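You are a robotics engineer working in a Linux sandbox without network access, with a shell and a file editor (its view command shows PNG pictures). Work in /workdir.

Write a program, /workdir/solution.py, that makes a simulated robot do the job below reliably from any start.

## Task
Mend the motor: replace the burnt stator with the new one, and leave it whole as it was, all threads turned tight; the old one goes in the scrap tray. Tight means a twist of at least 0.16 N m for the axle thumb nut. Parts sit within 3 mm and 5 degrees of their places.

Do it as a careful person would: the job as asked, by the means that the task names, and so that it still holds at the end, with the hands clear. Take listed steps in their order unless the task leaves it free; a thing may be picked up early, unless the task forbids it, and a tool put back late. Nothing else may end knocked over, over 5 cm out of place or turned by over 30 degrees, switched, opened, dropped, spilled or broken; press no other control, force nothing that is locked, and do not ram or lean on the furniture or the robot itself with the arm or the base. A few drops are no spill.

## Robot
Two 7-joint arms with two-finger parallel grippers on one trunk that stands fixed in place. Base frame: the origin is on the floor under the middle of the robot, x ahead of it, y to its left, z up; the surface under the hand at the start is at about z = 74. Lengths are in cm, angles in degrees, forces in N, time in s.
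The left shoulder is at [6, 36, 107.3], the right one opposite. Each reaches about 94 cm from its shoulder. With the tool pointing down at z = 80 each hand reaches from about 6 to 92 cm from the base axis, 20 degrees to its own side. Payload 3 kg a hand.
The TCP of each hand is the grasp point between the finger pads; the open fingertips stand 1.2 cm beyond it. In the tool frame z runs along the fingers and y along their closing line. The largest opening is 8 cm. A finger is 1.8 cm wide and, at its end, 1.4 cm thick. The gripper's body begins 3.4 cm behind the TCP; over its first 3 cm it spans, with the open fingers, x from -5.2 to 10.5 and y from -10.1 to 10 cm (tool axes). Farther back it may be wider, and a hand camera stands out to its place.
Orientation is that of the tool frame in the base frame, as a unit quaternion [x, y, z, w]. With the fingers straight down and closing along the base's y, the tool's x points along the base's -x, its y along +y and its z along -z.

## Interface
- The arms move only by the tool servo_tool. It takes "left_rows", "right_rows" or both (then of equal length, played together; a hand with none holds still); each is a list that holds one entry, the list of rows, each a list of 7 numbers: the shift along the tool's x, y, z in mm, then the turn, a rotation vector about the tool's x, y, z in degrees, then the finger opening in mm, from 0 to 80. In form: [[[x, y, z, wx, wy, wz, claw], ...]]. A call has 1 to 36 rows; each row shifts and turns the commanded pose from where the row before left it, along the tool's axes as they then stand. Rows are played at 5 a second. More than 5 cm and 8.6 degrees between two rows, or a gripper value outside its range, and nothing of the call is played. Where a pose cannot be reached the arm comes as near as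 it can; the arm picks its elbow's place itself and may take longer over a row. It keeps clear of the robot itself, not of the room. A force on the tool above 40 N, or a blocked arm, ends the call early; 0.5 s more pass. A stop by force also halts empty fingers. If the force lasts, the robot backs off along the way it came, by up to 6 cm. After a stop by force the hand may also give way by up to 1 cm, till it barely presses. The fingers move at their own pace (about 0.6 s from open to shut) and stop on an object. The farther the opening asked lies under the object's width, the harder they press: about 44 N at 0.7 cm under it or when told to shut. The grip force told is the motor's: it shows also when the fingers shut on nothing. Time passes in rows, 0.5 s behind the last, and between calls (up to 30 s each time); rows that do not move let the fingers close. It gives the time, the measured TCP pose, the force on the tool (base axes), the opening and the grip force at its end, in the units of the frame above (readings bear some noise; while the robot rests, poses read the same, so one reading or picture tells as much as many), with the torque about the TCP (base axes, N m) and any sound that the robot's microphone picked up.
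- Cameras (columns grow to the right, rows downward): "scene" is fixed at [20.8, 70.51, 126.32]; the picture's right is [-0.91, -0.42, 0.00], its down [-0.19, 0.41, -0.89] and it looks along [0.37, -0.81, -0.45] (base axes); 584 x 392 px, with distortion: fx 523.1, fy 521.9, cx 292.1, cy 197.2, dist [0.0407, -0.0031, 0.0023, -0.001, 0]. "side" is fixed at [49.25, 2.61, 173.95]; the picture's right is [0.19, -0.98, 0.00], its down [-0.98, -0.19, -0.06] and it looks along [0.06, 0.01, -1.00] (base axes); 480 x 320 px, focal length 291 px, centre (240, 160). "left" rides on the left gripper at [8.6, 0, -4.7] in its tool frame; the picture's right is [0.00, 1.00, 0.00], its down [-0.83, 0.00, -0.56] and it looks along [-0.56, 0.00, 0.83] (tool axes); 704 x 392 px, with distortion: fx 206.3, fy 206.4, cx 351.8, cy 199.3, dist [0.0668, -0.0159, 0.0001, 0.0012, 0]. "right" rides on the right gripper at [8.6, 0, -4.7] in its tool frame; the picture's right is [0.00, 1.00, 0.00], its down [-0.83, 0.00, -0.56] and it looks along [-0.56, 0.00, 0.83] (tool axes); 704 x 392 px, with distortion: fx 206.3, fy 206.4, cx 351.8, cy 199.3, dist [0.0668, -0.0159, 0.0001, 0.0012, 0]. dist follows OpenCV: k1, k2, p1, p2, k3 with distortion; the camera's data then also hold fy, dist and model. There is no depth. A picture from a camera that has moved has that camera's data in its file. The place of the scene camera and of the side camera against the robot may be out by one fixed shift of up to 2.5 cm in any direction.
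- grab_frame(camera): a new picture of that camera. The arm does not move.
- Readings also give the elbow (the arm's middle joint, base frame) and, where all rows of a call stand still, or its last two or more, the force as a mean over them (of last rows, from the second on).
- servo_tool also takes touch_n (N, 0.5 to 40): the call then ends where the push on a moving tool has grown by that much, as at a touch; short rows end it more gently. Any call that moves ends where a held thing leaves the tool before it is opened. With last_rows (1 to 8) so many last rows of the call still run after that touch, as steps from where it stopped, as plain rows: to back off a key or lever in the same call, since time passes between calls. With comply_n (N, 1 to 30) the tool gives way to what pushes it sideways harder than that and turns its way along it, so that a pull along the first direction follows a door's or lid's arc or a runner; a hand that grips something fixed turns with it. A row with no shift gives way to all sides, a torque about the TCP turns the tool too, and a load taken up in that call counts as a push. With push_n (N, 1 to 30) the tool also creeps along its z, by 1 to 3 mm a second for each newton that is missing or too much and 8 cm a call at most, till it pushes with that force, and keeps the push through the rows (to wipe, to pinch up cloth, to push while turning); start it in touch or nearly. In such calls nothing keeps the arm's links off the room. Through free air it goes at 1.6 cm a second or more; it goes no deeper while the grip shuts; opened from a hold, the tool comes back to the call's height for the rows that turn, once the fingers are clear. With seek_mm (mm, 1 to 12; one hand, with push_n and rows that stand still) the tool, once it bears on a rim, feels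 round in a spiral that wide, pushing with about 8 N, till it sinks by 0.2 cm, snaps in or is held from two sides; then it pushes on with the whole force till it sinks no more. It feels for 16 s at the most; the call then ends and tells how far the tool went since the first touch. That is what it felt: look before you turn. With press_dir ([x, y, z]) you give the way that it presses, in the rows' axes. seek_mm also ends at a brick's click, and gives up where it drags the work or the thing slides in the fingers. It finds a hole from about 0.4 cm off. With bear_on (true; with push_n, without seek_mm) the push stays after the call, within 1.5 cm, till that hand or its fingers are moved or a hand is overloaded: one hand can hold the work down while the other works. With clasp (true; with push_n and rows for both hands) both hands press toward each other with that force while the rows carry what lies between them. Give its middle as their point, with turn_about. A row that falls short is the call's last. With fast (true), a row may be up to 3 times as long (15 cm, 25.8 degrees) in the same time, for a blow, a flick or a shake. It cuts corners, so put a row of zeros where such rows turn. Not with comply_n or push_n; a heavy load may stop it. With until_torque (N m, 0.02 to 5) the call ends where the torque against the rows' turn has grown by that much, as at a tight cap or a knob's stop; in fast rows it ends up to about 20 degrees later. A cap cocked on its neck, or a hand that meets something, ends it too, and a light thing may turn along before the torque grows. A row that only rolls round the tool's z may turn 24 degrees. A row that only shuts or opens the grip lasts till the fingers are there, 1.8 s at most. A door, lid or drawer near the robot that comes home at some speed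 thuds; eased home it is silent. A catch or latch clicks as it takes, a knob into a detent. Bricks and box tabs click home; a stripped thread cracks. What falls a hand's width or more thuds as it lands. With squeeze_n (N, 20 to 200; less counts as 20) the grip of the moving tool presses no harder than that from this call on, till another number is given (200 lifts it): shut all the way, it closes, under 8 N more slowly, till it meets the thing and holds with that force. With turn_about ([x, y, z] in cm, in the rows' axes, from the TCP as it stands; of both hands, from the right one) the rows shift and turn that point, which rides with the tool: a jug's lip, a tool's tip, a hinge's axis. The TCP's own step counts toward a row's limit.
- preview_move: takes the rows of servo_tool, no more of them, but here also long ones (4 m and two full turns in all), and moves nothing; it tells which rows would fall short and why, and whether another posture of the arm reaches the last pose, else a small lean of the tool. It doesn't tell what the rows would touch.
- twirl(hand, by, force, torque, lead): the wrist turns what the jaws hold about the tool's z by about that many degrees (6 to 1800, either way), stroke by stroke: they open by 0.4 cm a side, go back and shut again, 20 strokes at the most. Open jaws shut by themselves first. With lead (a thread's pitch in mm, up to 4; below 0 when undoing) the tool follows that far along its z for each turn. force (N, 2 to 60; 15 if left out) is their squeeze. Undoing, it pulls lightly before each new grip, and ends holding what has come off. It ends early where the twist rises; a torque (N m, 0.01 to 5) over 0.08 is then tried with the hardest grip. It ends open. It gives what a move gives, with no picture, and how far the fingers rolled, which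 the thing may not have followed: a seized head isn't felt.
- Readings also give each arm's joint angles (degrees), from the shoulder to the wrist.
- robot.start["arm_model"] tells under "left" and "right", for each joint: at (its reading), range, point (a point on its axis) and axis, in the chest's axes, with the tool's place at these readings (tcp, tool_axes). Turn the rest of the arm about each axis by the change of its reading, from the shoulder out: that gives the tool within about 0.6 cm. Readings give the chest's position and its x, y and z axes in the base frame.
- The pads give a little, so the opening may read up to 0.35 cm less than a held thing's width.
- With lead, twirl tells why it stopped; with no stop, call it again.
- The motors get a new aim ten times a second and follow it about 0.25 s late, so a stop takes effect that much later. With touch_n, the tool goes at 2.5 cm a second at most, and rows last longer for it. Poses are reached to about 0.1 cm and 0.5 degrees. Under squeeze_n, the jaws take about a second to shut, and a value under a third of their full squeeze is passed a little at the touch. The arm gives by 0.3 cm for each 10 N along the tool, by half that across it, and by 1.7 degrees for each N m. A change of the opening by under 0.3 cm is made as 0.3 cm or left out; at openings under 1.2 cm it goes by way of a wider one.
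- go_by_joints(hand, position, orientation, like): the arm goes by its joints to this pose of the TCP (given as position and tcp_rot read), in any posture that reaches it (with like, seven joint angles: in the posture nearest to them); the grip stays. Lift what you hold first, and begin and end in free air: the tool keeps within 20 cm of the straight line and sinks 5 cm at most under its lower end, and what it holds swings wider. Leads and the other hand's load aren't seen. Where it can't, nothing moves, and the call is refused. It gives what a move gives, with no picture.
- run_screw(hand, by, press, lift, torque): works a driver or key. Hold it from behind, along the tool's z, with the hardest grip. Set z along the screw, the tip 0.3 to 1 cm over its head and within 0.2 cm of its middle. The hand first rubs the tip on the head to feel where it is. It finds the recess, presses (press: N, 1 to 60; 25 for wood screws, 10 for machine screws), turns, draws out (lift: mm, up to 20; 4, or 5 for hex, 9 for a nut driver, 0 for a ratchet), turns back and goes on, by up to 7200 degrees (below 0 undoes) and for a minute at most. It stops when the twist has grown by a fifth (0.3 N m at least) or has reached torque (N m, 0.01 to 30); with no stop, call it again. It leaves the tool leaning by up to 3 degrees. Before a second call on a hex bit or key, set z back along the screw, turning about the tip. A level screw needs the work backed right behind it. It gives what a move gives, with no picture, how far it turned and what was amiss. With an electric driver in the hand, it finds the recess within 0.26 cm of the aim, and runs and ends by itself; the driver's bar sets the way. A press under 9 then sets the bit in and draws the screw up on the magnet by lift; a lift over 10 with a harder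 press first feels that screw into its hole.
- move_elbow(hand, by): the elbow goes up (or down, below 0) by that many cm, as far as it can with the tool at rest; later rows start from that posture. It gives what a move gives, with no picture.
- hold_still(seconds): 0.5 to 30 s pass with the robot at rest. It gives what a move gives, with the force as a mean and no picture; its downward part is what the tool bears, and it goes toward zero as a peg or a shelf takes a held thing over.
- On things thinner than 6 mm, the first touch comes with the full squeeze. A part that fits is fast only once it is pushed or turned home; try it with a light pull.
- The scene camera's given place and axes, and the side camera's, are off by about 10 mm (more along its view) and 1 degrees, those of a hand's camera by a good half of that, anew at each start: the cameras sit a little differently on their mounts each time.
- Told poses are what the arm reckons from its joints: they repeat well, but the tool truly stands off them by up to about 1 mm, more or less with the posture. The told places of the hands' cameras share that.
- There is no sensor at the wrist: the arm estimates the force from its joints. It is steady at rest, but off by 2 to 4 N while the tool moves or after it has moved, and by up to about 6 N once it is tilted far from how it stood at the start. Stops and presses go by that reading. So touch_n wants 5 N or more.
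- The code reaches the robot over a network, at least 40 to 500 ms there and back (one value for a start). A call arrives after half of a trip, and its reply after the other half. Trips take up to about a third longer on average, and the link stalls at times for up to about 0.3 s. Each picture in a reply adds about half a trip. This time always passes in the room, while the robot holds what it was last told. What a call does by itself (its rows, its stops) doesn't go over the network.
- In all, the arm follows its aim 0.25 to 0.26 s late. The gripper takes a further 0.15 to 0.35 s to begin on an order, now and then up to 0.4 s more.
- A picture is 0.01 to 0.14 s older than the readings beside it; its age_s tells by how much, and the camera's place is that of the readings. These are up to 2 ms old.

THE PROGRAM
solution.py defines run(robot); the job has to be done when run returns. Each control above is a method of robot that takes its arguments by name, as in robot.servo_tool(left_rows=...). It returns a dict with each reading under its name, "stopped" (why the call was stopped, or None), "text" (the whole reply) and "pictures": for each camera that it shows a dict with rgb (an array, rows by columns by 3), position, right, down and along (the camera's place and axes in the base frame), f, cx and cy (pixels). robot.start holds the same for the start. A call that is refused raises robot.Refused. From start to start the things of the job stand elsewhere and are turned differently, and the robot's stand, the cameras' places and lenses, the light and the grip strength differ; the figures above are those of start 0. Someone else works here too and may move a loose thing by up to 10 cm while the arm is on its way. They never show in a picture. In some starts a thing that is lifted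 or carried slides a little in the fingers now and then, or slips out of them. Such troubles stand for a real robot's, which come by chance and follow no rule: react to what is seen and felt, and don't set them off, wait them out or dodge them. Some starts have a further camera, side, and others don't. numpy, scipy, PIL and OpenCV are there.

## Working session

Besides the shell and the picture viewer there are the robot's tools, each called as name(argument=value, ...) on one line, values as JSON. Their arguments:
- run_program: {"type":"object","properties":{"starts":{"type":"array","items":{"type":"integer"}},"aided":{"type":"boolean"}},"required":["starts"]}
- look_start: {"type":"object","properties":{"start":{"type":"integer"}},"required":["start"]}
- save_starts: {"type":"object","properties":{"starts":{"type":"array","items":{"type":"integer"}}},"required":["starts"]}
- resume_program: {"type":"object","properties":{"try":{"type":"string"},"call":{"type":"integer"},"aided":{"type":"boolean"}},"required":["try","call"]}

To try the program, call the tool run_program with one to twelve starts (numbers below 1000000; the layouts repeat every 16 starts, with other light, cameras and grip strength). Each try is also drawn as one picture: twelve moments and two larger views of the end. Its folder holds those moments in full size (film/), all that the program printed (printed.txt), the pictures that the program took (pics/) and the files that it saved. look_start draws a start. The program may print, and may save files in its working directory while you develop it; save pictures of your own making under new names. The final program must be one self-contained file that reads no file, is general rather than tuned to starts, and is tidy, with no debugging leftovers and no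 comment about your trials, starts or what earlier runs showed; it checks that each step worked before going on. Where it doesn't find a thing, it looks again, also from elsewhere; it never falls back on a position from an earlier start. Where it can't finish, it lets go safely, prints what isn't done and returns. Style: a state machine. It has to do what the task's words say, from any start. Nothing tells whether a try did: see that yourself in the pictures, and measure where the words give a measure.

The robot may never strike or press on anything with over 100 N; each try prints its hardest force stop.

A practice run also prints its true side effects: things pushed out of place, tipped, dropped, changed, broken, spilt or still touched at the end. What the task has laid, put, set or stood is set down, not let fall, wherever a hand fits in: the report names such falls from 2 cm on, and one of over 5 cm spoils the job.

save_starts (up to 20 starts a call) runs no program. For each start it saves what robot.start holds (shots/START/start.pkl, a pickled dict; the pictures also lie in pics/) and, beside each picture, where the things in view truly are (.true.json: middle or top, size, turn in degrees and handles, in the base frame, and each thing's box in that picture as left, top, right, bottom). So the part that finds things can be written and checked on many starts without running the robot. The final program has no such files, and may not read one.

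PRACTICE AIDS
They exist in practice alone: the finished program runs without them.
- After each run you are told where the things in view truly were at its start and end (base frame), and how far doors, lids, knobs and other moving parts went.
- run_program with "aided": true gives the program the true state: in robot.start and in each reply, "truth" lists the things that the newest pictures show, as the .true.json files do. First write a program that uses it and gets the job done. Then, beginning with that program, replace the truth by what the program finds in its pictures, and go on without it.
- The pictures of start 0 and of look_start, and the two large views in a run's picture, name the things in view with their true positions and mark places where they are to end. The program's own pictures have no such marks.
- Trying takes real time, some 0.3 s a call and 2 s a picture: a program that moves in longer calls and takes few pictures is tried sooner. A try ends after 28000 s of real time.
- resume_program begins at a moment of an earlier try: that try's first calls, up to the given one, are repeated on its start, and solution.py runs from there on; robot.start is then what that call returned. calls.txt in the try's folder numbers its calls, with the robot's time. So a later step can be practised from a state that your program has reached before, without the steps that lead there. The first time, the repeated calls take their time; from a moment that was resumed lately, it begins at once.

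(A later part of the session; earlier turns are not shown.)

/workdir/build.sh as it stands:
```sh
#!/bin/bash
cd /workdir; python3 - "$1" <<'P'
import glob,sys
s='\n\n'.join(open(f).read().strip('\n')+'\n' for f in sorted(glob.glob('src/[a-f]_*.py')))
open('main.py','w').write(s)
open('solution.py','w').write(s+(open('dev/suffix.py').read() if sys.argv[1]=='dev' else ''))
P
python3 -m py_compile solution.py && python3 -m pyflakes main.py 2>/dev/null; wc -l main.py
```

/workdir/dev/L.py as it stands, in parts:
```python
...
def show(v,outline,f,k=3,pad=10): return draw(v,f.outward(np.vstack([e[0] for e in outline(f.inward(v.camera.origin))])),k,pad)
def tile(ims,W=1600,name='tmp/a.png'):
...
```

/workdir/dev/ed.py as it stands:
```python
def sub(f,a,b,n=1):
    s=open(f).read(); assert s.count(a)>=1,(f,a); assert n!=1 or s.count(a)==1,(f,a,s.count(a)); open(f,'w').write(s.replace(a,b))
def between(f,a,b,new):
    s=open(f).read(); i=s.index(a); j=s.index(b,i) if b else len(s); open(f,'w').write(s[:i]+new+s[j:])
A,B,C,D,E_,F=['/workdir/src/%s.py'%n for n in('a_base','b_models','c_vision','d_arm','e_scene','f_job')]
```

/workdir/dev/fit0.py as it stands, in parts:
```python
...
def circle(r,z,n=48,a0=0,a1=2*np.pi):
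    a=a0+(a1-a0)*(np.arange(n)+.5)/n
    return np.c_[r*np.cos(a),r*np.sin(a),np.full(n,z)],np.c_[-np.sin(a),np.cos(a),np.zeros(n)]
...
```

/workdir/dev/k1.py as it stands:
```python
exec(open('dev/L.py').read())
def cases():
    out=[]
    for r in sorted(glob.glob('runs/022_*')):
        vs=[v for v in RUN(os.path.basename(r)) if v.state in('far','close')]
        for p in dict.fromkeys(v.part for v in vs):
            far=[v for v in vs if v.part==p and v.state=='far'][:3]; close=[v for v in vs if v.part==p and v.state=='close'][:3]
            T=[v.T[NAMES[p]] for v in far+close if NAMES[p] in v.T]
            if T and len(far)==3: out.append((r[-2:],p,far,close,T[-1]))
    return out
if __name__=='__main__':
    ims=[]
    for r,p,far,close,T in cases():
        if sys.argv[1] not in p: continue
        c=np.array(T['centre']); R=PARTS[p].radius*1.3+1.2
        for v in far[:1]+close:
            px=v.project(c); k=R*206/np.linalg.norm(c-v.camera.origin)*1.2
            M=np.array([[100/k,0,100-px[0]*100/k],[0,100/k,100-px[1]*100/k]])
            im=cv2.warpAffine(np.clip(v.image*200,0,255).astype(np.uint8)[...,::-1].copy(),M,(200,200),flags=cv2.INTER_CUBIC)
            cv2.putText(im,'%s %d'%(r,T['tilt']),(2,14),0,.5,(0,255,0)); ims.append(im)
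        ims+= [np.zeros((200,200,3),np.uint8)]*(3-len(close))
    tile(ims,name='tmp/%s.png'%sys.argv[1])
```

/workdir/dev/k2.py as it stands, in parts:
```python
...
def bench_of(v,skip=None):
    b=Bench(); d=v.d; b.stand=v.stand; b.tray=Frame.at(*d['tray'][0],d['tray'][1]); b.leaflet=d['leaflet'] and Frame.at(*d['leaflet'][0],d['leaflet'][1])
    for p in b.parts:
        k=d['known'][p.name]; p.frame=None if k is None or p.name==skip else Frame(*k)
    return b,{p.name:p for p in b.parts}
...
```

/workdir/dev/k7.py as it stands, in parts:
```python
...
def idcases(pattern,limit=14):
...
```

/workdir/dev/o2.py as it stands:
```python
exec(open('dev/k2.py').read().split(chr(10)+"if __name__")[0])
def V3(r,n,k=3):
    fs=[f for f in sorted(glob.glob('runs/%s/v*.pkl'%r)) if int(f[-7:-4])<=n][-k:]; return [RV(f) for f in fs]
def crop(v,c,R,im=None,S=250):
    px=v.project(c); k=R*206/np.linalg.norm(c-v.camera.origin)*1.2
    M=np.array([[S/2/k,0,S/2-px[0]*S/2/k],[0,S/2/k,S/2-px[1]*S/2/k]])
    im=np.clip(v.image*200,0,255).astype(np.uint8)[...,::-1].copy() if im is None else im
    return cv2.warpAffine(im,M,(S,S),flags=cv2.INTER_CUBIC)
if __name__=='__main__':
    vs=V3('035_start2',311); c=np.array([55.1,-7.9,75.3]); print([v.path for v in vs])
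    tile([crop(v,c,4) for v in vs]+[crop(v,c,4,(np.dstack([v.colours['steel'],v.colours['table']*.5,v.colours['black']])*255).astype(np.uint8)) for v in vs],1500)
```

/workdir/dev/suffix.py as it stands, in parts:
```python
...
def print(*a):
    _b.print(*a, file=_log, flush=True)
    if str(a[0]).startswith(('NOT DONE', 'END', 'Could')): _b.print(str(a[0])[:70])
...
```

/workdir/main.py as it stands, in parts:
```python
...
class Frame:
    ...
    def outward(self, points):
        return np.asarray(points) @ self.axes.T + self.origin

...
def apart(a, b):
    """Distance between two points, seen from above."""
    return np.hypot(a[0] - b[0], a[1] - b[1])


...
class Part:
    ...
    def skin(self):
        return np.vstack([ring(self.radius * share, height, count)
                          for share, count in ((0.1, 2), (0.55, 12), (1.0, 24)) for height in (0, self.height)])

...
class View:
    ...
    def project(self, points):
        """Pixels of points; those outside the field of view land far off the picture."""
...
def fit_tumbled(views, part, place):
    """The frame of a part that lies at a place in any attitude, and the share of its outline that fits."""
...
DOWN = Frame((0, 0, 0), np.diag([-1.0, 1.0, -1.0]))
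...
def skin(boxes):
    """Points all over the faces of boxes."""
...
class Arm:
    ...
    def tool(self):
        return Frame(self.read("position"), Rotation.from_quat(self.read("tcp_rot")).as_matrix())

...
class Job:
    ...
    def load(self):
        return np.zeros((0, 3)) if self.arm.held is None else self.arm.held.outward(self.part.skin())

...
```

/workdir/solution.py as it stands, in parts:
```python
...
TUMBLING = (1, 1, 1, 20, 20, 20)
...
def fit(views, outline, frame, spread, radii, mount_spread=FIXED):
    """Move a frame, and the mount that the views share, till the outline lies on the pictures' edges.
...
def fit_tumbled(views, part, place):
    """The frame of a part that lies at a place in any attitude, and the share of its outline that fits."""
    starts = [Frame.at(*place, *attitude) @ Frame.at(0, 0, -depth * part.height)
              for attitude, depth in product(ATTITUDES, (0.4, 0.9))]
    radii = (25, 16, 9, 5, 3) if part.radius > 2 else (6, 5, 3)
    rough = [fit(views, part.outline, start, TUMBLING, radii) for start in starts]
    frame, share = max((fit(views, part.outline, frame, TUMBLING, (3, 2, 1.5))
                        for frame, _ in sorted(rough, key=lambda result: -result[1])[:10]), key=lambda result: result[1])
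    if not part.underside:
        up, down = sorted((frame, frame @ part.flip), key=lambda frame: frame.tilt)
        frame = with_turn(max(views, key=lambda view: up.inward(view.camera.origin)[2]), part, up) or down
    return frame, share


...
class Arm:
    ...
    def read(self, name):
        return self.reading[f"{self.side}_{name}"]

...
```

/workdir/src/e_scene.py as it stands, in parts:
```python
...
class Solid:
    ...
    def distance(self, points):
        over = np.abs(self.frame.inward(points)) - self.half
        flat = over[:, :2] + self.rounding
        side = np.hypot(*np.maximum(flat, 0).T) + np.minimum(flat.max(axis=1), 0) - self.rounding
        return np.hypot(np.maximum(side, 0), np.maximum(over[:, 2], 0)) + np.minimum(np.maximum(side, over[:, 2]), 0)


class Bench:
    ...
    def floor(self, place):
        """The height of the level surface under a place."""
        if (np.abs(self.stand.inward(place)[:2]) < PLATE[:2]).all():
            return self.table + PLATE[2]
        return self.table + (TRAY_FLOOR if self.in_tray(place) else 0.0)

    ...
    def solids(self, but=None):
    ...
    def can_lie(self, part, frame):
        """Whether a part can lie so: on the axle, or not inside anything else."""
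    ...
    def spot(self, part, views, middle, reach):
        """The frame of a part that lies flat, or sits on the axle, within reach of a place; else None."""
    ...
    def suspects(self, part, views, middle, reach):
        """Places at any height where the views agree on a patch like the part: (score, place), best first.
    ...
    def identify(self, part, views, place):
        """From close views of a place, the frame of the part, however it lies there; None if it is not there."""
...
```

View /workdir/runs/036_start1/film.png

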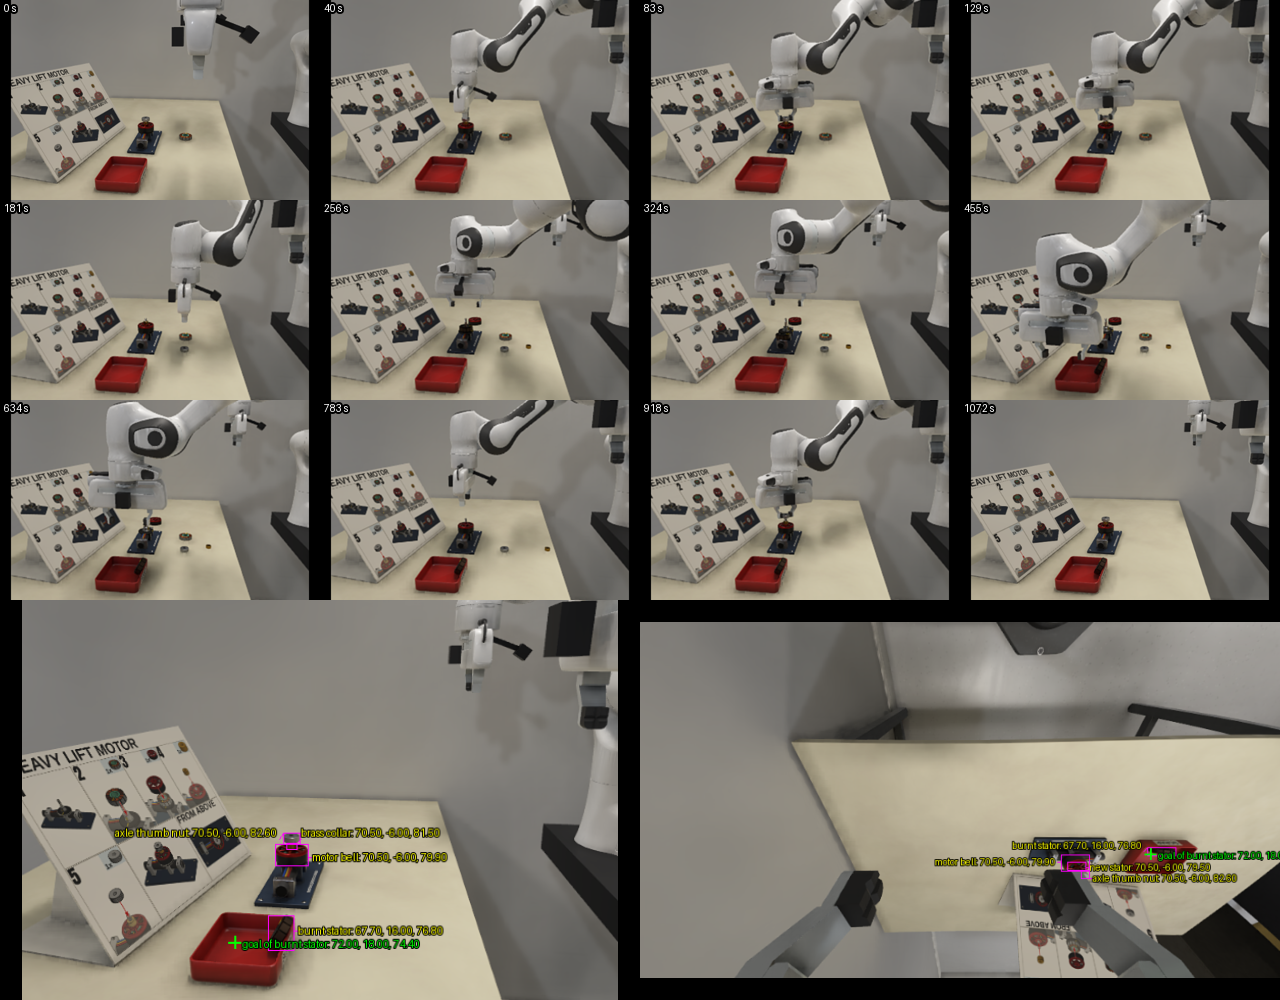

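```bash
cd /workdir; python3 - <<'P'
exec(open('dev/ed.py').read())
sub(C, '''    rough = [fit(views, part.outline, start, TUMBLING, radii) for start in starts]
    frame, share = max((fit(views, part.outline, frame, TUMBLING, (3, 2, 1.5))
                        for frame, _ in sorted(rough, key=lambda result: -result[1])[:10]), key=lambda result: result[1])
''', '''    rough = sorted((fit(views, part.outline, start, TUMBLING, radii) for start in starts), key=lambda fit: -fit[1])
    fine = [fit(views, part.outline, frame, TUMBLING, (3, 2, 1.5)) for frame, _ in rough[:10]]
    frame, share = max(fine, key=lambda result: result[1])
'''.replace("rough = sorted((fit(views, part.outline, start, TUMBLING, radii) for start in starts), key=lambda fit: -fit[1])",
"rough = [fit(views, part.outline, start, TUMBLING, radii) for start in starts]\n    rough.sort(key=lambda result: -result[1])"))
P
./build.sh final; awk 'length>120' solution.py; python3 -m pyflakes solution.py; python3 -m pycodestyle --max-line-length=120 solution.py 2>&1 | head; grep -n "open(\|pickle\|truth\|start [0-9]\|trial\|TODO" solution.py; sed -n '/^def fit_tumbled/,/^# ---/p' solution.py; cat runs/036_start160/log.txt | grep -n "" | sed -n 1,75p | grep -v "step M\|   spot\|   tray\|   press\|threaded" | cut -c1-190
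```

```text
1669 main.py
python3.13: No module named pycodestyle
def fit_tumbled(views, part, place):
    """The frame of a part that lies at a place in any attitude, and the share of its outline that fits."""
    starts = [Frame.at(*place, *attitude) @ Frame.at(0, 0, -depth * part.height)
              for attitude, depth in product(ATTITUDES, (0.4, 0.9))]
    radii = (25, 16, 9, 5, 3) if part.radius > 2 else (6, 5, 3)
    rough = [fit(views, part.outline, start, TUMBLING, radii) for start in starts]
    rough.sort(key=lambda result: -result[1])
    fine = [fit(views, part.outline, frame, TUMBLING, (3, 2, 1.5)) for frame, _ in rough[:10]]
    frame, share = max(fine, key=lambda result: result[1])
    if not part.underside:
        up, down = sorted((frame, frame @ part.flip), key=lambda frame: frame.tilt)
        frame = with_turn(max(views, key=lambda view: up.inward(view.camera.origin)[2]), part, up) or down
    return frame, share


# ---------------------------------------------------------------- the arms
1:[0 t0] survey 
2:[4 t3] measure 
4:   stand [65.49 -1.02 74.02] y-0.0 t0 tray [66.97 22.9  74.02] y-0.1 t0 leaflet [82.9   5.7  74.02] y17.0 t0 right [-0.04 -0.18 -0.26  0.52  0.19  0.18] range [-75, 125]
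5:[22 t43] find new stator
7:   identify v031 new stator at [ 47.79 -11.22  74.92] -> [ 47.9  -11.14  74.02] y15.9 t0 T ([47.9, -11.1], 74.0, 106.0, 0)
8:[31 t58] unscrew thumb nut
10:[86 t171] park thumb nut
11:   parking [51.46 -1.02 75.4   0.   -0.06] 4.52
12:TOSS thumb nut row 1 of 17
13:Setback in 'park' (thumb nut): tossed
14:[88 t175] recover thumb nut
15:[89 t176] find thumb nut
17:   identify v100 thumb nut at [65.08  5.59 78.52] -> None T ([64.4, -2.6], 80.2, 161.0, 66)
19:   identify v105 thumb nut at [64.78 -2.51 81.72] -> None T ([64.4, -2.6], 80.2, 161.0, 66)
21:   identify v111 thumb nut at [65.08 -5.51 78.52] -> None T ([64.4, -2.6], 80.2, 161.0, 66)
23:   identify v122 thumb nut at [62.19 -2.22 75.72] -> None T ([64.4, -2.6], 80.2, 161.0, 66)
25:   identify v127 thumb nut at [63.39 -5.22 80.92] -> None T ([64.4, -2.6], 80.2, 161.0, 66)
27:   identify v133 thumb nut at [67.59  7.08 75.72] -> None T ([64.4, -2.6], 80.2, 161.0, 66)
29:   identify v143 thumb nut at [34.09 -4.02 74.52] -> None T ([64.4, -2.6], 80.2, 161.0, 66)
31:   identify v144 thumb nut at [34.09 17.88 75.32] -> None T ([64.4, -2.6], 80.2, 161.0, 66)
33:   identify v149 thumb nut at [ 34.09 -11.82  75.72] -> None T ([64.4, -2.6], 80.2, 161.0, 66)
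34:   elbow right -11 [ 27.79 -43.01 130.59] -> [27.79, -43.01, 130.59]
35:   elbow right -12 [ 33.   -36.69 125.71] -> [33.0, -36.69, 125.71]
37:   identify v161 thumb nut at [64.89 -7.42 79.32] -> None T ([64.4, -2.6], 80.2, 161.0, 66)
39:   identify v167 thumb nut at [68.79 -9.22 75.32] -> None T ([64.4, -2.6], 80.2, 161.0, 66)
40:   elbow right -12 [ 35.29 -36.39 121.8 ] -> [35.29, -36.39, 121.8]
41:   elbow right -13 [ 32.61 -35.99 126.2 ] -> [32.61, -35.99, 126.2]
43:   identify v172 thumb nut at [61.29 -5.02 75.72] -> None T ([64.4, -2.6], 80.2, 161.0, 66)
45:   identify v195 thumb nut at [65.49  8.08 79.32] -> None T ([64.4, -2.6], 80.2, 161.0, 66)
46:   elbow left 9 [ 31.8  33.9 127.2] -> [31.8, 33.9, 127.2]
47:   elbow left 9 [ 31.51  32.01 127.29] -> [31.51, 32.01, 127.29]
49:   identify v199 thumb nut at [63.09  3.58 79.32] -> None T ([64.4, -2.6], 80.2, 161.0, 66)
50:   elbow left 10 [ 31.58  31.79 127.19] -> [31.58, 31.79, 127.19]
52:   identify v204 thumb nut at [60.99  2.98 75.32] -> None T ([64.4, -2.6], 80.2, 161.0, 66)
53:   elbow right 10 [ -9.7  -26.31 134.2 ] -> [-9.7, -26.31, 134.2]
55:   identify v213 thumb nut at [ 34.09 -19.42  74.52] -> None T ([64.4, -2.6], 80.2, 161.0, 66)
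57:   identify v214 thumb nut at [ 34.09 -29.02  74.52] -> None T ([64.4, -2.6], 80.2, 161.0, 66)
59:   identify v215 thumb nut at [ 34.09 -33.82  75.72] -> None T ([64.4, -2.6], 80.2, 161.0, 66)
61:   identify v224 thumb nut at [34.09 31.48 74.52] -> [34.15 32.97 77.08] y120.7 t95 T ([64.4, -2.6], 80.2, 161.0, 66)
62:[224 t408] pick thumb nut
63:   grasp [34.79 32.96 77.58 -6.84 48.  ] 4.647359175689115 left
64:Setback in 'pick' (thumb nut): it is not between the fingers
65:[229 t420] recover thumb nut
66:[230 t422] find thumb nut
68:   identify v232 thumb nut at [35.65 26.37 74.92] -> None T ([64.4, -2.6], 80.2, 161.0, 66)
70:   identify v233 thumb nut at [26.65 40.17 74.92] -> None T ([64.4, -2.6], 80.2, 161.0, 66)
72:   identify v234 thumb nut at [35.65 36.87 74.52] -> None T ([64.4, -2.6], 80.2, 161.0, 66)
74:   identify v245 thumb nut at [65.49  5.88 78.52] -> None T ([64.4, -2.6], 80.2, 161.0, 66)
python3.13: No module named pyflakes
```

```bash
cd /workdir; cat runs/036_start160/log.txt | sed -n 75,175p | grep -v "step M\|   spot\|   tray\|   press\|threaded\|elbow" | cut -c1-170; python3 -c "import pyflakes" ; which flake8 ruff pylint; cat dev/L.py; cat dev/o3.py
```

```text
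   identify v250 thumb nut at [63.99 -4.92 79.72] -> None T ([64.4, -2.6], 80.2, 161.0, 66)
   identify v255 thumb nut at [64.59 -2.82 82.52] -> None T ([64.4, -2.6], 80.2, 161.0, 66)
   identify v265 thumb nut at [34.09  9.18 75.32] -> None T ([64.4, -2.6], 80.2, 161.0, 66)
   identify v269 thumb nut at [34.09  1.38 75.32] -> None T ([64.4, -2.6], 80.2, 161.0, 66)
   identify v274 thumb nut at [26.59  9.18 75.72] -> None T ([64.4, -2.6], 80.2, 161.0, 66)
   identify v291 thumb nut at [64.89 -6.52 78.52] -> None T ([64.4, -2.6], 80.2, 161.0, 66)
   identify v295 thumb nut at [63.39 -8.02 79.32] -> None T ([64.4, -2.6], 80.2, 161.0, 66)
   identify v301 thumb nut at [68.79 -9.22 75.32] -> None T ([64.4, -2.6], 80.2, 161.0, 66)
   identify v316 thumb nut at [65.49  8.08 79.32] -> None T ([64.4, -2.6], 80.2, 161.0, 66)
   identify v321 thumb nut at [68.79  8.68 75.32] -> None T ([64.4, -2.6], 80.2, 161.0, 66)
   identify v326 thumb nut at [60.99  2.98 75.32] -> None T ([64.4, -2.6], 80.2, 161.0, 66)
   identify v335 thumb nut at [ 34.09 -19.42  74.52] -> None T ([64.4, -2.6], 80.2, 161.0, 66)
   identify v340 thumb nut at [34.09 -4.12 75.32] -> None T ([64.4, -2.6], 80.2, 161.0, 66)
   identify v341 thumb nut at [ 34.09 -29.02  74.52] -> None T ([64.4, -2.6], 80.2, 161.0, 66)
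   identify v355 thumb nut at [34.09 17.38 74.52] -> None T ([64.4, -2.6], 80.2, 161.0, 66)
   identify v356 thumb nut at [34.09 31.48 74.52] -> None T ([64.4, -2.6], 80.2, 161.0, 66)
   identify v360 thumb nut at [34.09 14.68 74.52] -> None T ([64.4, -2.6], 80.2, 161.0, 66)
   identify v392 thumb nut at [96.39 28.08 83.32] -> None T ([64.4, -2.6], 80.2, 161.0, 66)
   identify v405 thumb nut at [22.19  8.88 75.72] -> None T ([64.4, -2.6], 80.2, 161.0, 66)
   identify v411 thumb nut at [21.89 -1.32 75.72] -> None T ([64.4, -2.6], 80.2, 161.0, 66)
   identify v416 thumb nut at [15.89  9.48 74.92] -> None T ([64.4, -2.6], 80.2, 161.0, 66)
The thumb nut is not to be found.
[416 t799] find thumb nut
   identify v418 thumb nut at [17.35 22.17 74.52] -> None T ([64.4, -2.6], 80.2, 161.0, 66)
   identify v419 thumb nut at [34.45 44.07 74.92] -> [34.74 43.96 73.71] y2.6 t34 T ([64.4, -2.6], 80.2, 161.0, 66)
[419 t799] pick thumb nut
   grasp [35.11 43.97 74.79 -4.88 18.  ] 4.592278042802798 left
   feel False at [35.13 44.   75.49] under 0.00 F [1.8, 0.3, 1.7]
Setback in 'pick' (thumb nut): the fingers met something on the way down
[426 t826] recover thumb nut
[427 t828] find thumb nut
   identify v429 thumb nut at [34.74 39.76 74.92] -> None T ([64.4, -2.6], 80.2, 161.0, 66)
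   identify v430 thumb nut at [34.74 37.66 74.92] -> [36.21 35.98 72.25] y-2.2 t116 T ([64.4, -2.6], 80.2, 161.0, 66)
[430 t828] pick thumb nut
   grasp [35.63 35.96 72.52  5.25  0.  ] 4.594233012645837 left
   feel False at [35.64 35.97 75.3 ] under 0.00 F [1.8, 0.9, -0.8]
Setback in 'pick' (thumb nut): the fingers met something on the way down
[434 t837] recover thumb nut
[435 t839] find thumb nut
   identify v443 thumb nut at [52.11 29.98 75.72] -> None T ([64.4, -2.6], 80.2, 161.0, 66)
   identify v444 thumb nut at [29.31 50.38 74.52] -> None T ([64.4, -2.6], 80.2, 161.0, 66)
   identify v451 thumb nut at [54.81 29.38 74.92] -> None T ([64.4, -2.6], 80.2, 161.0, 66)
   identify v462 thumb nut at [65.49  5.88 78.52] -> None T ([64.4, -2.6], 80.2, 161.0, 66)
   identify v467 thumb nut at [63.99 -5.22 79.72] -> None T ([64.4, -2.6], 80.2, 161.0, 66)
   identify v472 thumb nut at [63.69 -4.02 81.32] -> [65.   -2.66 81.69] y147.3 t66 T ([64.4, -2.6], 80.2, 161.0, 66)
[472 t902] pick thumb nut
   grasp [ 64.4   -2.7   83.05  19.84 -27.  ] 4.76928528535686 right
[481 t930] park thumb nut
   parking [50.42  0.81 75.57  0.   38.17] 4.52
[487 t942] find thumb nut
   identify v496 thumb nut at [49.84  0.78 74.92] -> [49.62  0.67 74.02] y-0.0 t0 T ([49.7, 0.7], 74.0, 159.0, 0)
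[496 t956] pick collar
   grasp [65.49 -1.02 82.42 22.5   0.  ] 3.62 right
[502 t970] park collar
   parking [77.5  -9.02 75.45  0.    0.  ] 3.62
[510 t984] pick bell
   grasp [65.49 -1.02 80.42 15.    0.  ] 7.6 right
import sys,glob,pickle,os,time
exec(''.join(open(f).read() for f in sorted(glob.glob('/workdir/src/[a-f]_*.py'))))
np.set_printoptions(precision=2,suppress=True,linewidth=200)
def load(n): return pickle.load(open(n+'.pkl','rb'))
def fingers_of(d):
    T=Frame(d['p'],Rotation.from_quat(d['q']).as_matrix()); g=d['gap']/2
    return [T.outward(np.array([(x,s*(g+y),z) for x in(-1.1,1.1) for y,z in((-.2,1.4),(1.6,1.4),(-.2,-1.1),(2.9,-2),(2.9,-4),(.5,-4))])) for s in(1,-1)]
def V(n,mount):
    d=load(n); v=View(d['pic'],mount,fingers_of(d)); v.rgb=d['pic']['rgb']; v.T={o['name']:o for o in d.get('truth') or [] if 'centre' in o}; v.d=d; return v
def draw(v,pts,k=3,pad=10):
    px=v.project(pts); lo=np.clip(px.min(0)-pad,0,(690,380)).astype(int); hi=np.clip(px.max(0)+pad,lo+8,(704,392)).astype(int)
    im=np.clip(v.image*200,0,255).astype(np.uint8)
    im=cv2.resize(im[lo[1]:hi[1],lo[0]:hi[0],::-1],None,fx=k,fy=k,interpolation=cv2.INTER_CUBIC)
    for p in px: cv2.circle(im,tuple(np.round(((p-lo+.5)*k-.5)*16).astype(int)),16,(0,255,0),-1,cv2.LINE_AA,4)
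    return im
def show(v,outline,f,k=3,pad=10): return draw(v,f.outward(np.vstack([e[0] for e in outline(f.inward(v.camera.origin))])),k,pad)
def tile(ims,W=1600,name='tmp/a.png'):
    rows=[[]];w=0
    for im in ims:
        im=im[:,:W]
        if w+im.shape[1]>W: rows.append([]);w=0
        rows[-1].append(im);w+=im.shape[1]
    out=np.zeros((sum(max(i.shape[0] for i in r) for r in rows),W,3),np.uint8);y=0
    for r in rows:
        x=0
        for i in r: out[y:y+i.shape[0],x:x+i.shape[1]]=i;x+=i.shape[1]
        y+=max(i.shape[0] for i in r)
    cv2.imwrite(name,out)
NAMES={'bell':'motor bell','collar':'brass collar','thumb nut':'axle thumb nut','burnt stator':'burnt stator','new stator':'new stator'}
def RV(path):
    d=pickle.load(open(path,'rb')); T=Frame(d['p'],Rotation.from_quat(d['q']).as_matrix())
    v=View(d['pic'],d['mount'].copy(),[T.outward(p) for p in finger_skins(d['gap'])]); v.d=d; v.tool=T; v.rgb=d['pic']['rgb']; v.path=path
    v.T={o['name']:o for o in d.get('truth') or [] if 'centre' in o}; v.state=d['state']; v.part=d['part']
    v.held=d['held'] and Frame(*d['held']); v.stand=d['stand'] and Frame.at(*d['stand'][0],d['stand'][1])
    return v
def RUN(r): return [RV(p) for p in sorted(glob.glob('/workdir/runs/%s/v*.pkl'%r))]
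PARTS={p.name:p for p in make_parts()}
exec(open('dev/o2.py').read().split(chr(10)+"if __name__")[0])
import re
from multiprocessing import Pool
cv2.setNumThreads(1)
def firsts(pat):
    """first far views of every find, with the true place"""
    for log in sorted(glob.glob('runs/%s/log.txt'%pat)):
        d=os.path.dirname(log); fs=sorted(glob.glob(d+'/v*.pkl')); txt=open(log).read()
        for m in re.finditer(r'\[(\d+) t\d+\] find ([a-z ]+)\n(?:.*\n)*?   identify v(\d+) .* at \[([^\]]*)\].* T (.*)',txt):
            a,b=int(m.group(1)),int(m.group(3)); sel=[f for f in fs if a<int(f[-7:-4])<=b]
            if m.group(5)=='None' or a<40: continue
            yield d,a,m.group(2),sel,eval(m.group(5))
def one(c):
    d,a,p,sel,T=c; vs=[RV(f) for f in sel]; z0=vs[0].tool.origin
    far=[v for v in vs[:3] if np.linalg.norm(v.tool.origin[:2]-z0[:2])<1.0 and v.tool.origin[2]>89] or vs[:1]
    b,P=bench_of(far[0],p); S=b.suspects(P[p],far,far[0].tool.origin,19); out=[]
    for s,q in S:
        if all(np.linalg.norm(q-o)>2 for _,o in out): out.append((s,q))
    rank=[k for k,(s,q) in enumerate(out) if apart(q,T[0])<1.8]
    return (rank[0] if rank else 99),'%s %d %s T%s d%.0f views %d %s'%(d[5:],a,p,T,apart(far[0].tool.origin,T[0]),len(far),[round(float(s),2) for s,q in out[:6]])
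if __name__=='__main__':
    C=[c for pat in sys.argv[1:] for c in firsts(pat)]; R=Pool(2).map(one,C,2)
    print(len(R),np.bincount([min(r,5) for r,_ in R])); print(*['%d %s'%x for x in R if x[0]>0],sep='\n')Traceback (most recent call last):
  File "<string>", line 1, in <module>
    import pyflakes
ModuleNotFoundError: No module named 'pyflakes'
which: no flake8 in (/usr/local/sbin:/usr/local/bin:/usr/sbin:/usr/bin:/sbin:/bin)
which: no ruff in (/usr/local/sbin:/usr/local/bin:/usr/sbin:/usr/bin:/sbin:/bin)
which: no pylint in (/usr/local/sbin:/usr/local/bin:/usr/sbin:/usr/bin:/sbin:/bin)
```

```bash
cd /workdir; cat dev/o2.py dev/k2.py | head -70; cat dev/m7.py; cat > dev/p1.py <<'P'
exec(open('dev/o2.py').read().split(chr(10)+"if __name__")[0])
ims=[]
for n,pl in ((224,(34.15,32.97,77.08)),(419,(34.74,43.96,73.71)),(430,(36.21,35.98,72.25)),(143,(34.09,-4.02,74.52))):
    v=RV('runs/036_start160/v%03d.pkl'%n); im=v.rgb[:,:,::-1].copy(); p=v.project(np.array([pl]))[0]; cv2.circle(im,tuple(p.astype(int)),25,(0,255,0),1); ims.append(im)
tile(ims,1410)
P
OMP_NUM_THREADS=1 python3 dev/p1.py
```

```text
exec(open('dev/k2.py').read().split(chr(10)+"if __name__")[0])
def V3(r,n,k=3):
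    fs=[f for f in sorted(glob.glob('runs/%s/v*.pkl'%r)) if int(f[-7:-4])<=n][-k:]; return [RV(f) for f in fs]
def crop(v,c,R,im=None,S=250):
    px=v.project(c); k=R*206/np.linalg.norm(c-v.camera.origin)*1.2
    M=np.array([[S/2/k,0,S/2-px[0]*S/2/k],[0,S/2/k,S/2-px[1]*S/2/k]])
    im=np.clip(v.image*200,0,255).astype(np.uint8)[...,::-1].copy() if im is None else im
    return cv2.warpAffine(im,M,(S,S),flags=cv2.INTER_CUBIC)
if __name__=='__main__':
    vs=V3('035_start2',311); c=np.array([55.1,-7.9,75.3]); print([v.path for v in vs])
    tile([crop(v,c,4) for v in vs]+[crop(v,c,4,(np.dstack([v.colours['steel'],v.colours['table']*.5,v.colours['black']])*255).astype(np.uint8)) for v in vs],1500)
exec(open('dev/k1.py').read().split(chr(10)+"if __name__")[0])
def bench_of(v,skip=None):
    b=Bench(); d=v.d; b.stand=v.stand; b.tray=Frame.at(*d['tray'][0],d['tray'][1]); b.leaflet=d['leaflet'] and Frame.at(*d['leaflet'][0],d['leaflet'][1])
    for p in b.parts:
        k=d['known'][p.name]; p.frame=None if k is None or p.name==skip else Frame(*k)
    return b,{p.name:p for p in b.parts}
if __name__=='__main__':
  ims=[]
  for r,p,far,close,T in cases():
    b,P=bench_of(far[0],p); part=P[p]; c=np.array(T['centre']); out=[]
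    for vs,mid,reach in ((far[:1],far[0].tool.origin,22),(far[:2],far[0].tool.origin,22),(far,far[0].tool.origin,22),(close[:1],c,13),(close,c,3)):
        f=b.spot(part,vs,mid,reach) if vs else None
        out.append('   -   ' if f is None else '%4.1f/%.1f'%(apart(f.origin,c),f.origin[2]+part.height/2-c[2]))
    print(r,'%-12s'%p,'%3d'%T['tilt'],'h%.1f'%(c[2]-b.table),*out)
    if p=='thumb nut' and close:
      for v in close:
        px=v.project(c); k=3*206/np.linalg.norm(c-v.camera.origin)*1.2; M=np.array([[66/k,0,66-px[0]*66/k],[0,66/k,66-px[1]*66/k]])
        ims.append(cv2.warpAffine((np.dstack([v.colours['blue'],v.colours['steel'],v.colours['table']*.5])*255).astype(np.uint8),M,(133,133)))
  tile(ims)
exec(open('dev/k2.py').read().split(chr(10)+"if __name__")[0])
from multiprocessing import Pool
cv2.setNumThreads(1)
C=pickle.load(open('tmp/id.pkl','rb'))
def one(c):
    r,n,p,at,fs,T,pos=c; vs=[RV(f) for f in fs]; b,P=bench_of(vs[0],p); part=P[p]
    f=b.identify(part,vs,at)
    if f is None: return 'MISS %s %d %s T%s'%(r,n,p,T) if pos else None
    mid=f.outward(part.skin()).mean(0)
    if not pos: return 'FALSE %s %d %s %s t%.0f'%(r,n,p,mid,f.tilt)
    if apart(mid,T[0])>.45 or min(abs(f.tilt-T[3]),abs(180-f.tilt-T[3]) if p in('collar','burnt stator') else 99)>15: return 'OFF %s %d %s %s t%.0f T%s'%(r,n,p,mid,f.tilt,T)
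if __name__=='__main__':
    R=Pool(2).map(one,C,2); print(len(R),sum(c[-1] for c in C)); print(*[r for r in R if r],sep='\n')
```

View /workdir/tmp/a.png

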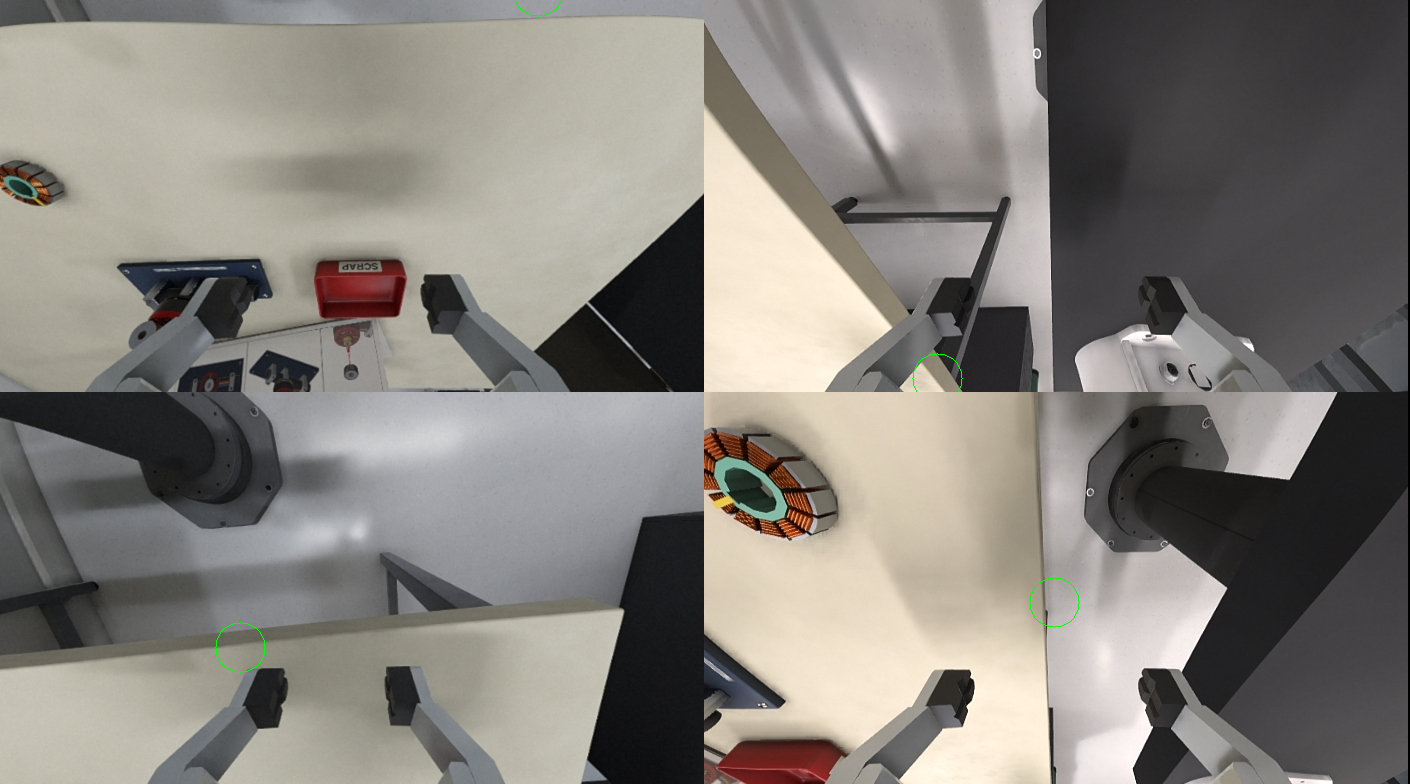

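```bash
cd /workdir; cat > dev/p2.py <<'P'
exec(open('dev/o2.py').read().split(chr(10)+"if __name__")[0])
ims=[]
for n,pl in ((105,(64.78,-2.51,81.72)),(255,(64.59,-2.82,82.52)),(472,(63.69,-4.02,81.32))):
    vs=V3('036_start160',n); b,P=bench_of(vs[0],'thumb nut'); part=P['thumb nut']; pl=np.array(pl)
    S=b.suspects(part,vs,pl,1.5); print(n,[(round(float(s),2),q) for s,q in S[:4]], vs[0].T.get('axle thumb nut',{}).get('centre'))
    f,sh=fit_tumbled(vs,part,S[0][1]); print('  ',f.outward((0,0,.65)),f.tilt,sh,b.can_lie(part,f))
    ims+=[show(v,part.outline,f,4,15) for v in vs]
tile(ims,1500)
P
OMP_NUM_THREADS=1 python3 dev/p2.py
```

```text
105 [(0.47, array([64.18, -2.81, 82.52])), (0.46, array([64.18, -2.81, 82.92])), (0.38, array([64.18, -2.51, 82.12])), (0.39, array([63.88, -4.01, 82.12]))] [64.4, -2.6, 82.0]
   [64.38 -2.57 81.98] 66.36420633239649 0.848 True
255 [(0.57, array([64.89, -2.52, 81.72])), (0.56, array([64.29, -2.52, 82.52])), (0.55, array([64.29, -2.52, 82.12])), (0.53, array([63.99, -2.52, 82.92]))] [64.4, -2.6, 82.0]
   [64.43 -2.67 81.95] 67.33571197184308 0.7972350230414746 True
472 [(0.72, array([63.99, -2.82, 82.52])), (0.72, array([64.29, -2.82, 82.12])), (0.67, array([63.69, -2.82, 82.92])), (0.67, array([64.89, -2.52, 81.72]))] [64.4, -2.6, 82.0]
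   [64.4  -2.69 81.96] 66.18806792781123 0.8313253012048193 True
```

View /workdir/tmp/a.png

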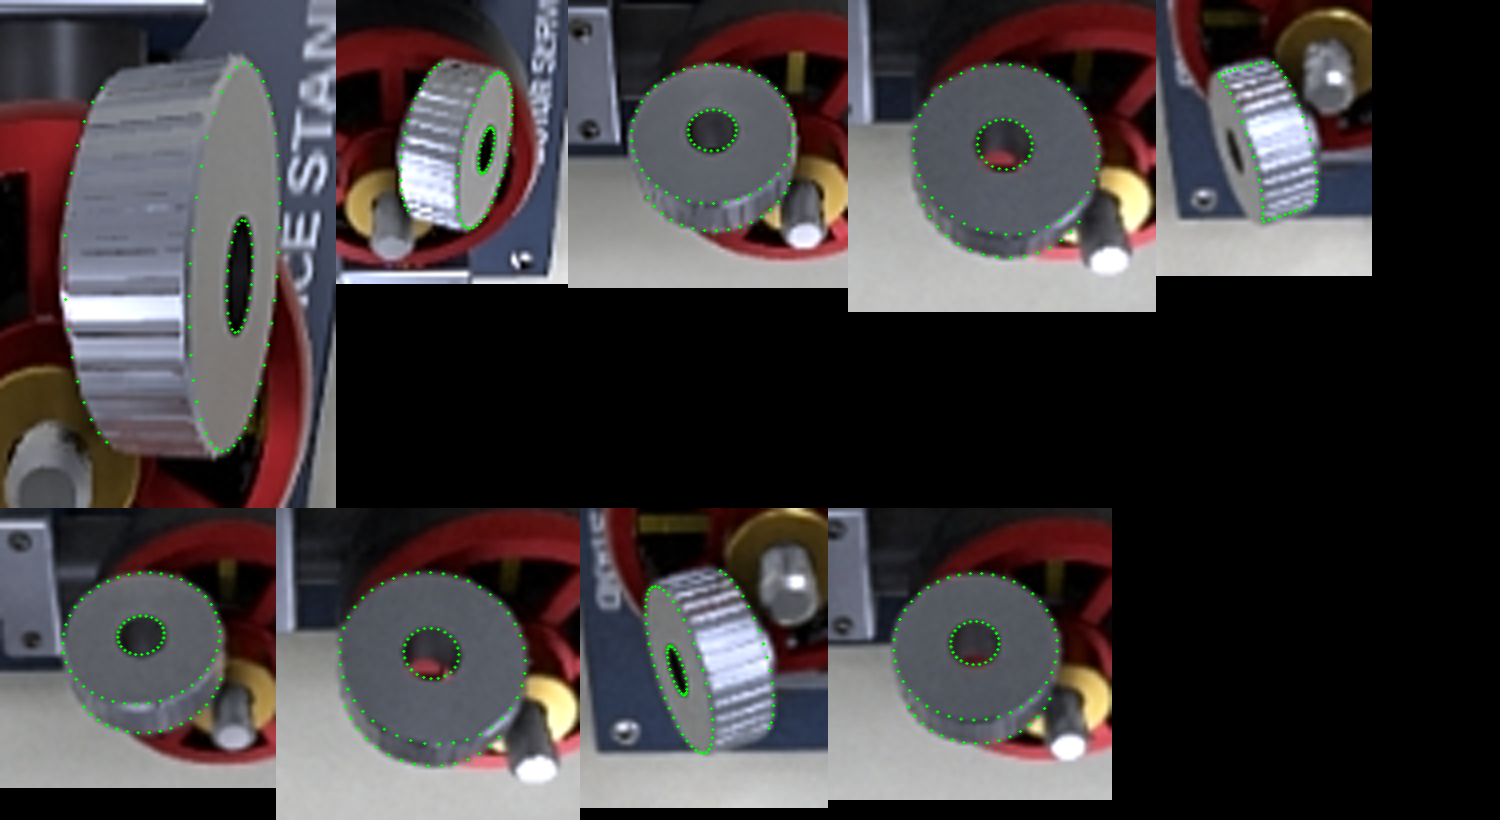

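```bash
cd /workdir; cat > dev/p2.py <<'P'
exec(open('dev/o2.py').read().split(chr(10)+"if __name__")[0])
print([f[-7:-4] for f in sorted(glob.glob('runs/036_start160/v*.pkl'))][10:30])
for n,pl in ((105,(64.78,-2.51,81.72)),(255,(64.59,-2.82,82.52)),(472,(63.69,-4.02,81.32))):
    vs=V3('036_start160',n); b,P=bench_of(vs[0],'thumb nut'); part=P['thumb nut']; pl=np.array(pl)
    print([(v.path[-7:-4],v.tool.origin,round((v.tool@DOWN).yaw)) for v in vs])
    f=b.identify(part,vs,pl); print(f and (f.origin,f.tilt), b.spot(part,vs,pl,2))
    S=b.suspects(part,vs,pl,1.5); print(n,[(round(float(s),2),q) for s,q in S[:4]])
    for s,q in S[:4]:
        f,sh=fit_tumbled(vs,part,q); print('  ',f.outward((0,0,.65)),f.tilt,sh,b.can_lie(part,f))
P
OMP_NUM_THREADS=1 python3 dev/p2.py
```

```text
['092', '094', '097', '100', '103', '105', '108', '111', '114', '116', '119', '122', '125', '127', '130', '133', '136', '138', '141', '143']
[('100', array([65.09,  5.62, 85.53]), 90), ('103', array([64.78, -2.49, 88.68]), 90), ('105', array([64.79, -2.52, 88.7 ]), 0)]
(array([64.98, -2.54, 81.72]), np.float64(66.36420633239649)) None
105 [(0.47, array([64.18, -2.81, 82.52])), (0.46, array([64.18, -2.81, 82.92])), (0.38, array([64.18, -2.51, 82.12])), (0.39, array([63.88, -4.01, 82.12]))]
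   [64.38 -2.57 81.98] 66.36420633239649 0.848 True
   [64.38 -2.58 81.98] 66.45142408314595 0.852 True
   [64.38 -2.57 81.98] 66.47764227374749 0.864 True
   [63.59 -3.8  82.31] 85.85915913513928 0.4491017964071856 True
[('250', array([63.96, -4.97, 86.71]), 0), ('253', array([64.56, -2.77, 89.48]), -90), ('255', array([64.59, -2.84, 89.54]), 0)]
(array([65.03, -2.62, 81.7 ]), np.float64(67.33571197184308)) None
255 [(0.57, array([64.89, -2.52, 81.72])), (0.56, array([64.29, -2.52, 82.52])), (0.55, array([64.29, -2.52, 82.12])), (0.53, array([63.99, -2.52, 82.92]))]
   [64.43 -2.67 81.95] 67.33571197184308 0.7972350230414746 True
   [64.42 -2.67 81.95] 67.24040150813121 0.7926267281105991 True
   [64.4  -2.68 81.98] 66.20417481811201 0.8433734939759037 True
   [64.3  -2.71 82.  ] 31.352192977594193 0.47580645161290325 True
[('467', array([63.96, -5.21, 86.7 ]), 0), ('470', array([63.69, -4.02, 88.37]), -90), ('472', array([63.72, -4.01, 88.34]), 0)]
(array([65.  , -2.65, 81.7 ]), np.float64(66.18806792781123)) None
472 [(0.72, array([63.99, -2.82, 82.52])), (0.72, array([64.29, -2.82, 82.12])), (0.67, array([63.69, -2.82, 82.92])), (0.67, array([64.89, -2.52, 81.72]))]
   [64.4  -2.69 81.96] 66.18806792781123 0.8313253012048193 True
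   [64.4  -2.69 81.96] 66.20676903460658 0.8353413654618473 True
   [63.97 -2.74 82.49] 65.72975132021207 0.5742971887550201 True
   [64.4  -2.69 81.96] 66.09475546180133 0.8393574297188755 True
```

```bash
cd /workdir; grep -l "id.pkl" dev/*.py; cat $(grep -l "id.pkl','wb" dev/*.py); ls runs | cut -c1-3 | uniq -c | tail -12; df -h . | tail -1
```

```text
dev/k7.py
dev/k8.py
dev/k9.py
dev/m7.py
exec(open('dev/k2.py').read().split(chr(10)+"if __name__")[0])
import re
def idcases(pattern,limit=14):
    out=[]
    for r in sorted(glob.glob('runs/'+pattern)):
        files=sorted(glob.glob(r+'/v*.pkl'),key=lambda f:int(f.split('/v')[-1][:-4])); nums=[int(f.split('/v')[-1][:-4]) for f in files]; neg=[]
        for l in open(r+'/log.txt'):
            m=re.match(r'\s*identify v(\d+) (.*) at \[(.*?)\] -> (.*) T (.*)',l)
            if not m: continue
            n=int(m[1]); at=np.array(m[3].split(),float); T=eval(m[5]); i=nums.index(n)
            fs=[f for f in files[i-2:i+1] if apart(pickle.load(open(f,'rb'))['p'],at)<3 and pickle.load(open(f,'rb'))['p'][2]<at[2]+12.5]
            pos=T is not None and apart(T[0],at)<2.6
            key=(m[2],pos,tuple(np.round(at/1.0)))
            if key in neg or not fs: continue
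            neg.append(key)
            if pos or sum(not k[1] for k in neg)<=limit: out.append((r[5:],n,m[2],at,fs,T,pos))
    return out
if __name__=='__main__':
    out=idcases('023_*')
    for r,p,far,close,T in cases():
        if close: out.append(('022_'+r,0,p,np.array(T['centre'])+(.1,-.1,.3),[v.path for v in close],(T['centre'][:2],0,0,T['tilt']),True))
    pickle.dump(out,open('tmp/id.pkl','wb')); print(len(out),sum(o[-1] for o in out))
     12 025
      1 026
      1 027
     12 028
      1 029
      1 030
      1 031
      1 032
     12 033
      6 034
     12 035
     12 036
/dev/vda        252G   12G   70G  14% /
```

```bash
cd /workdir; cat > dev/p3.py <<'P'
exec(open('dev/k7.py').read().split(chr(10)+"if __name__")[0])
from multiprocessing import Pool
cv2.setNumThreads(1)
def one(c):
    r,n,p,at,fs,T,pos=c; vs=[RV(f) for f in fs]; b,P=bench_of(vs[0],p); part=P[p]
    S=[(t,m) for t,m in b.suspects(part,vs,at,1.5) if abs(m[2]-at[2])<2]
    if not S: return (r,n,p,pos,len(vs),0,0,False,9,T,at)
    f,sh=fit_tumbled(vs,part,S[0][1]); pts=f.outward(part.skin()); mid=pts.mean(0)
    gap=min([pts[:,2].min()-b.floor(mid)]+[s.distance(pts).min() for s in b.solids(but=part)])
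    return (r,n,p,pos,len(vs),S[0][0],sh,b.can_lie(part,f),apart(mid,T[0]) if T else 9,T,at,gap)
if __name__=='__main__':
    C=pickle.load(open('tmp/id.pkl','rb'))+idcases('028_*',25)+idcases('035_*',25)+idcases('036_*',40)
    pickle.dump(C,open('tmp/id2.pkl','wb')); print(len(C),sum(c[-1] for c in C),flush=True)
    R=Pool(2).map(one,C,2); pickle.dump(R,open('tmp/id2r.pkl','wb'))
P
time OMP_NUM_THREADS=1 timeout 560 python3 dev/p3.py
```

```text
349 214
real	8m3.828s
user	15m42.094s
sys	0m7.632s
```

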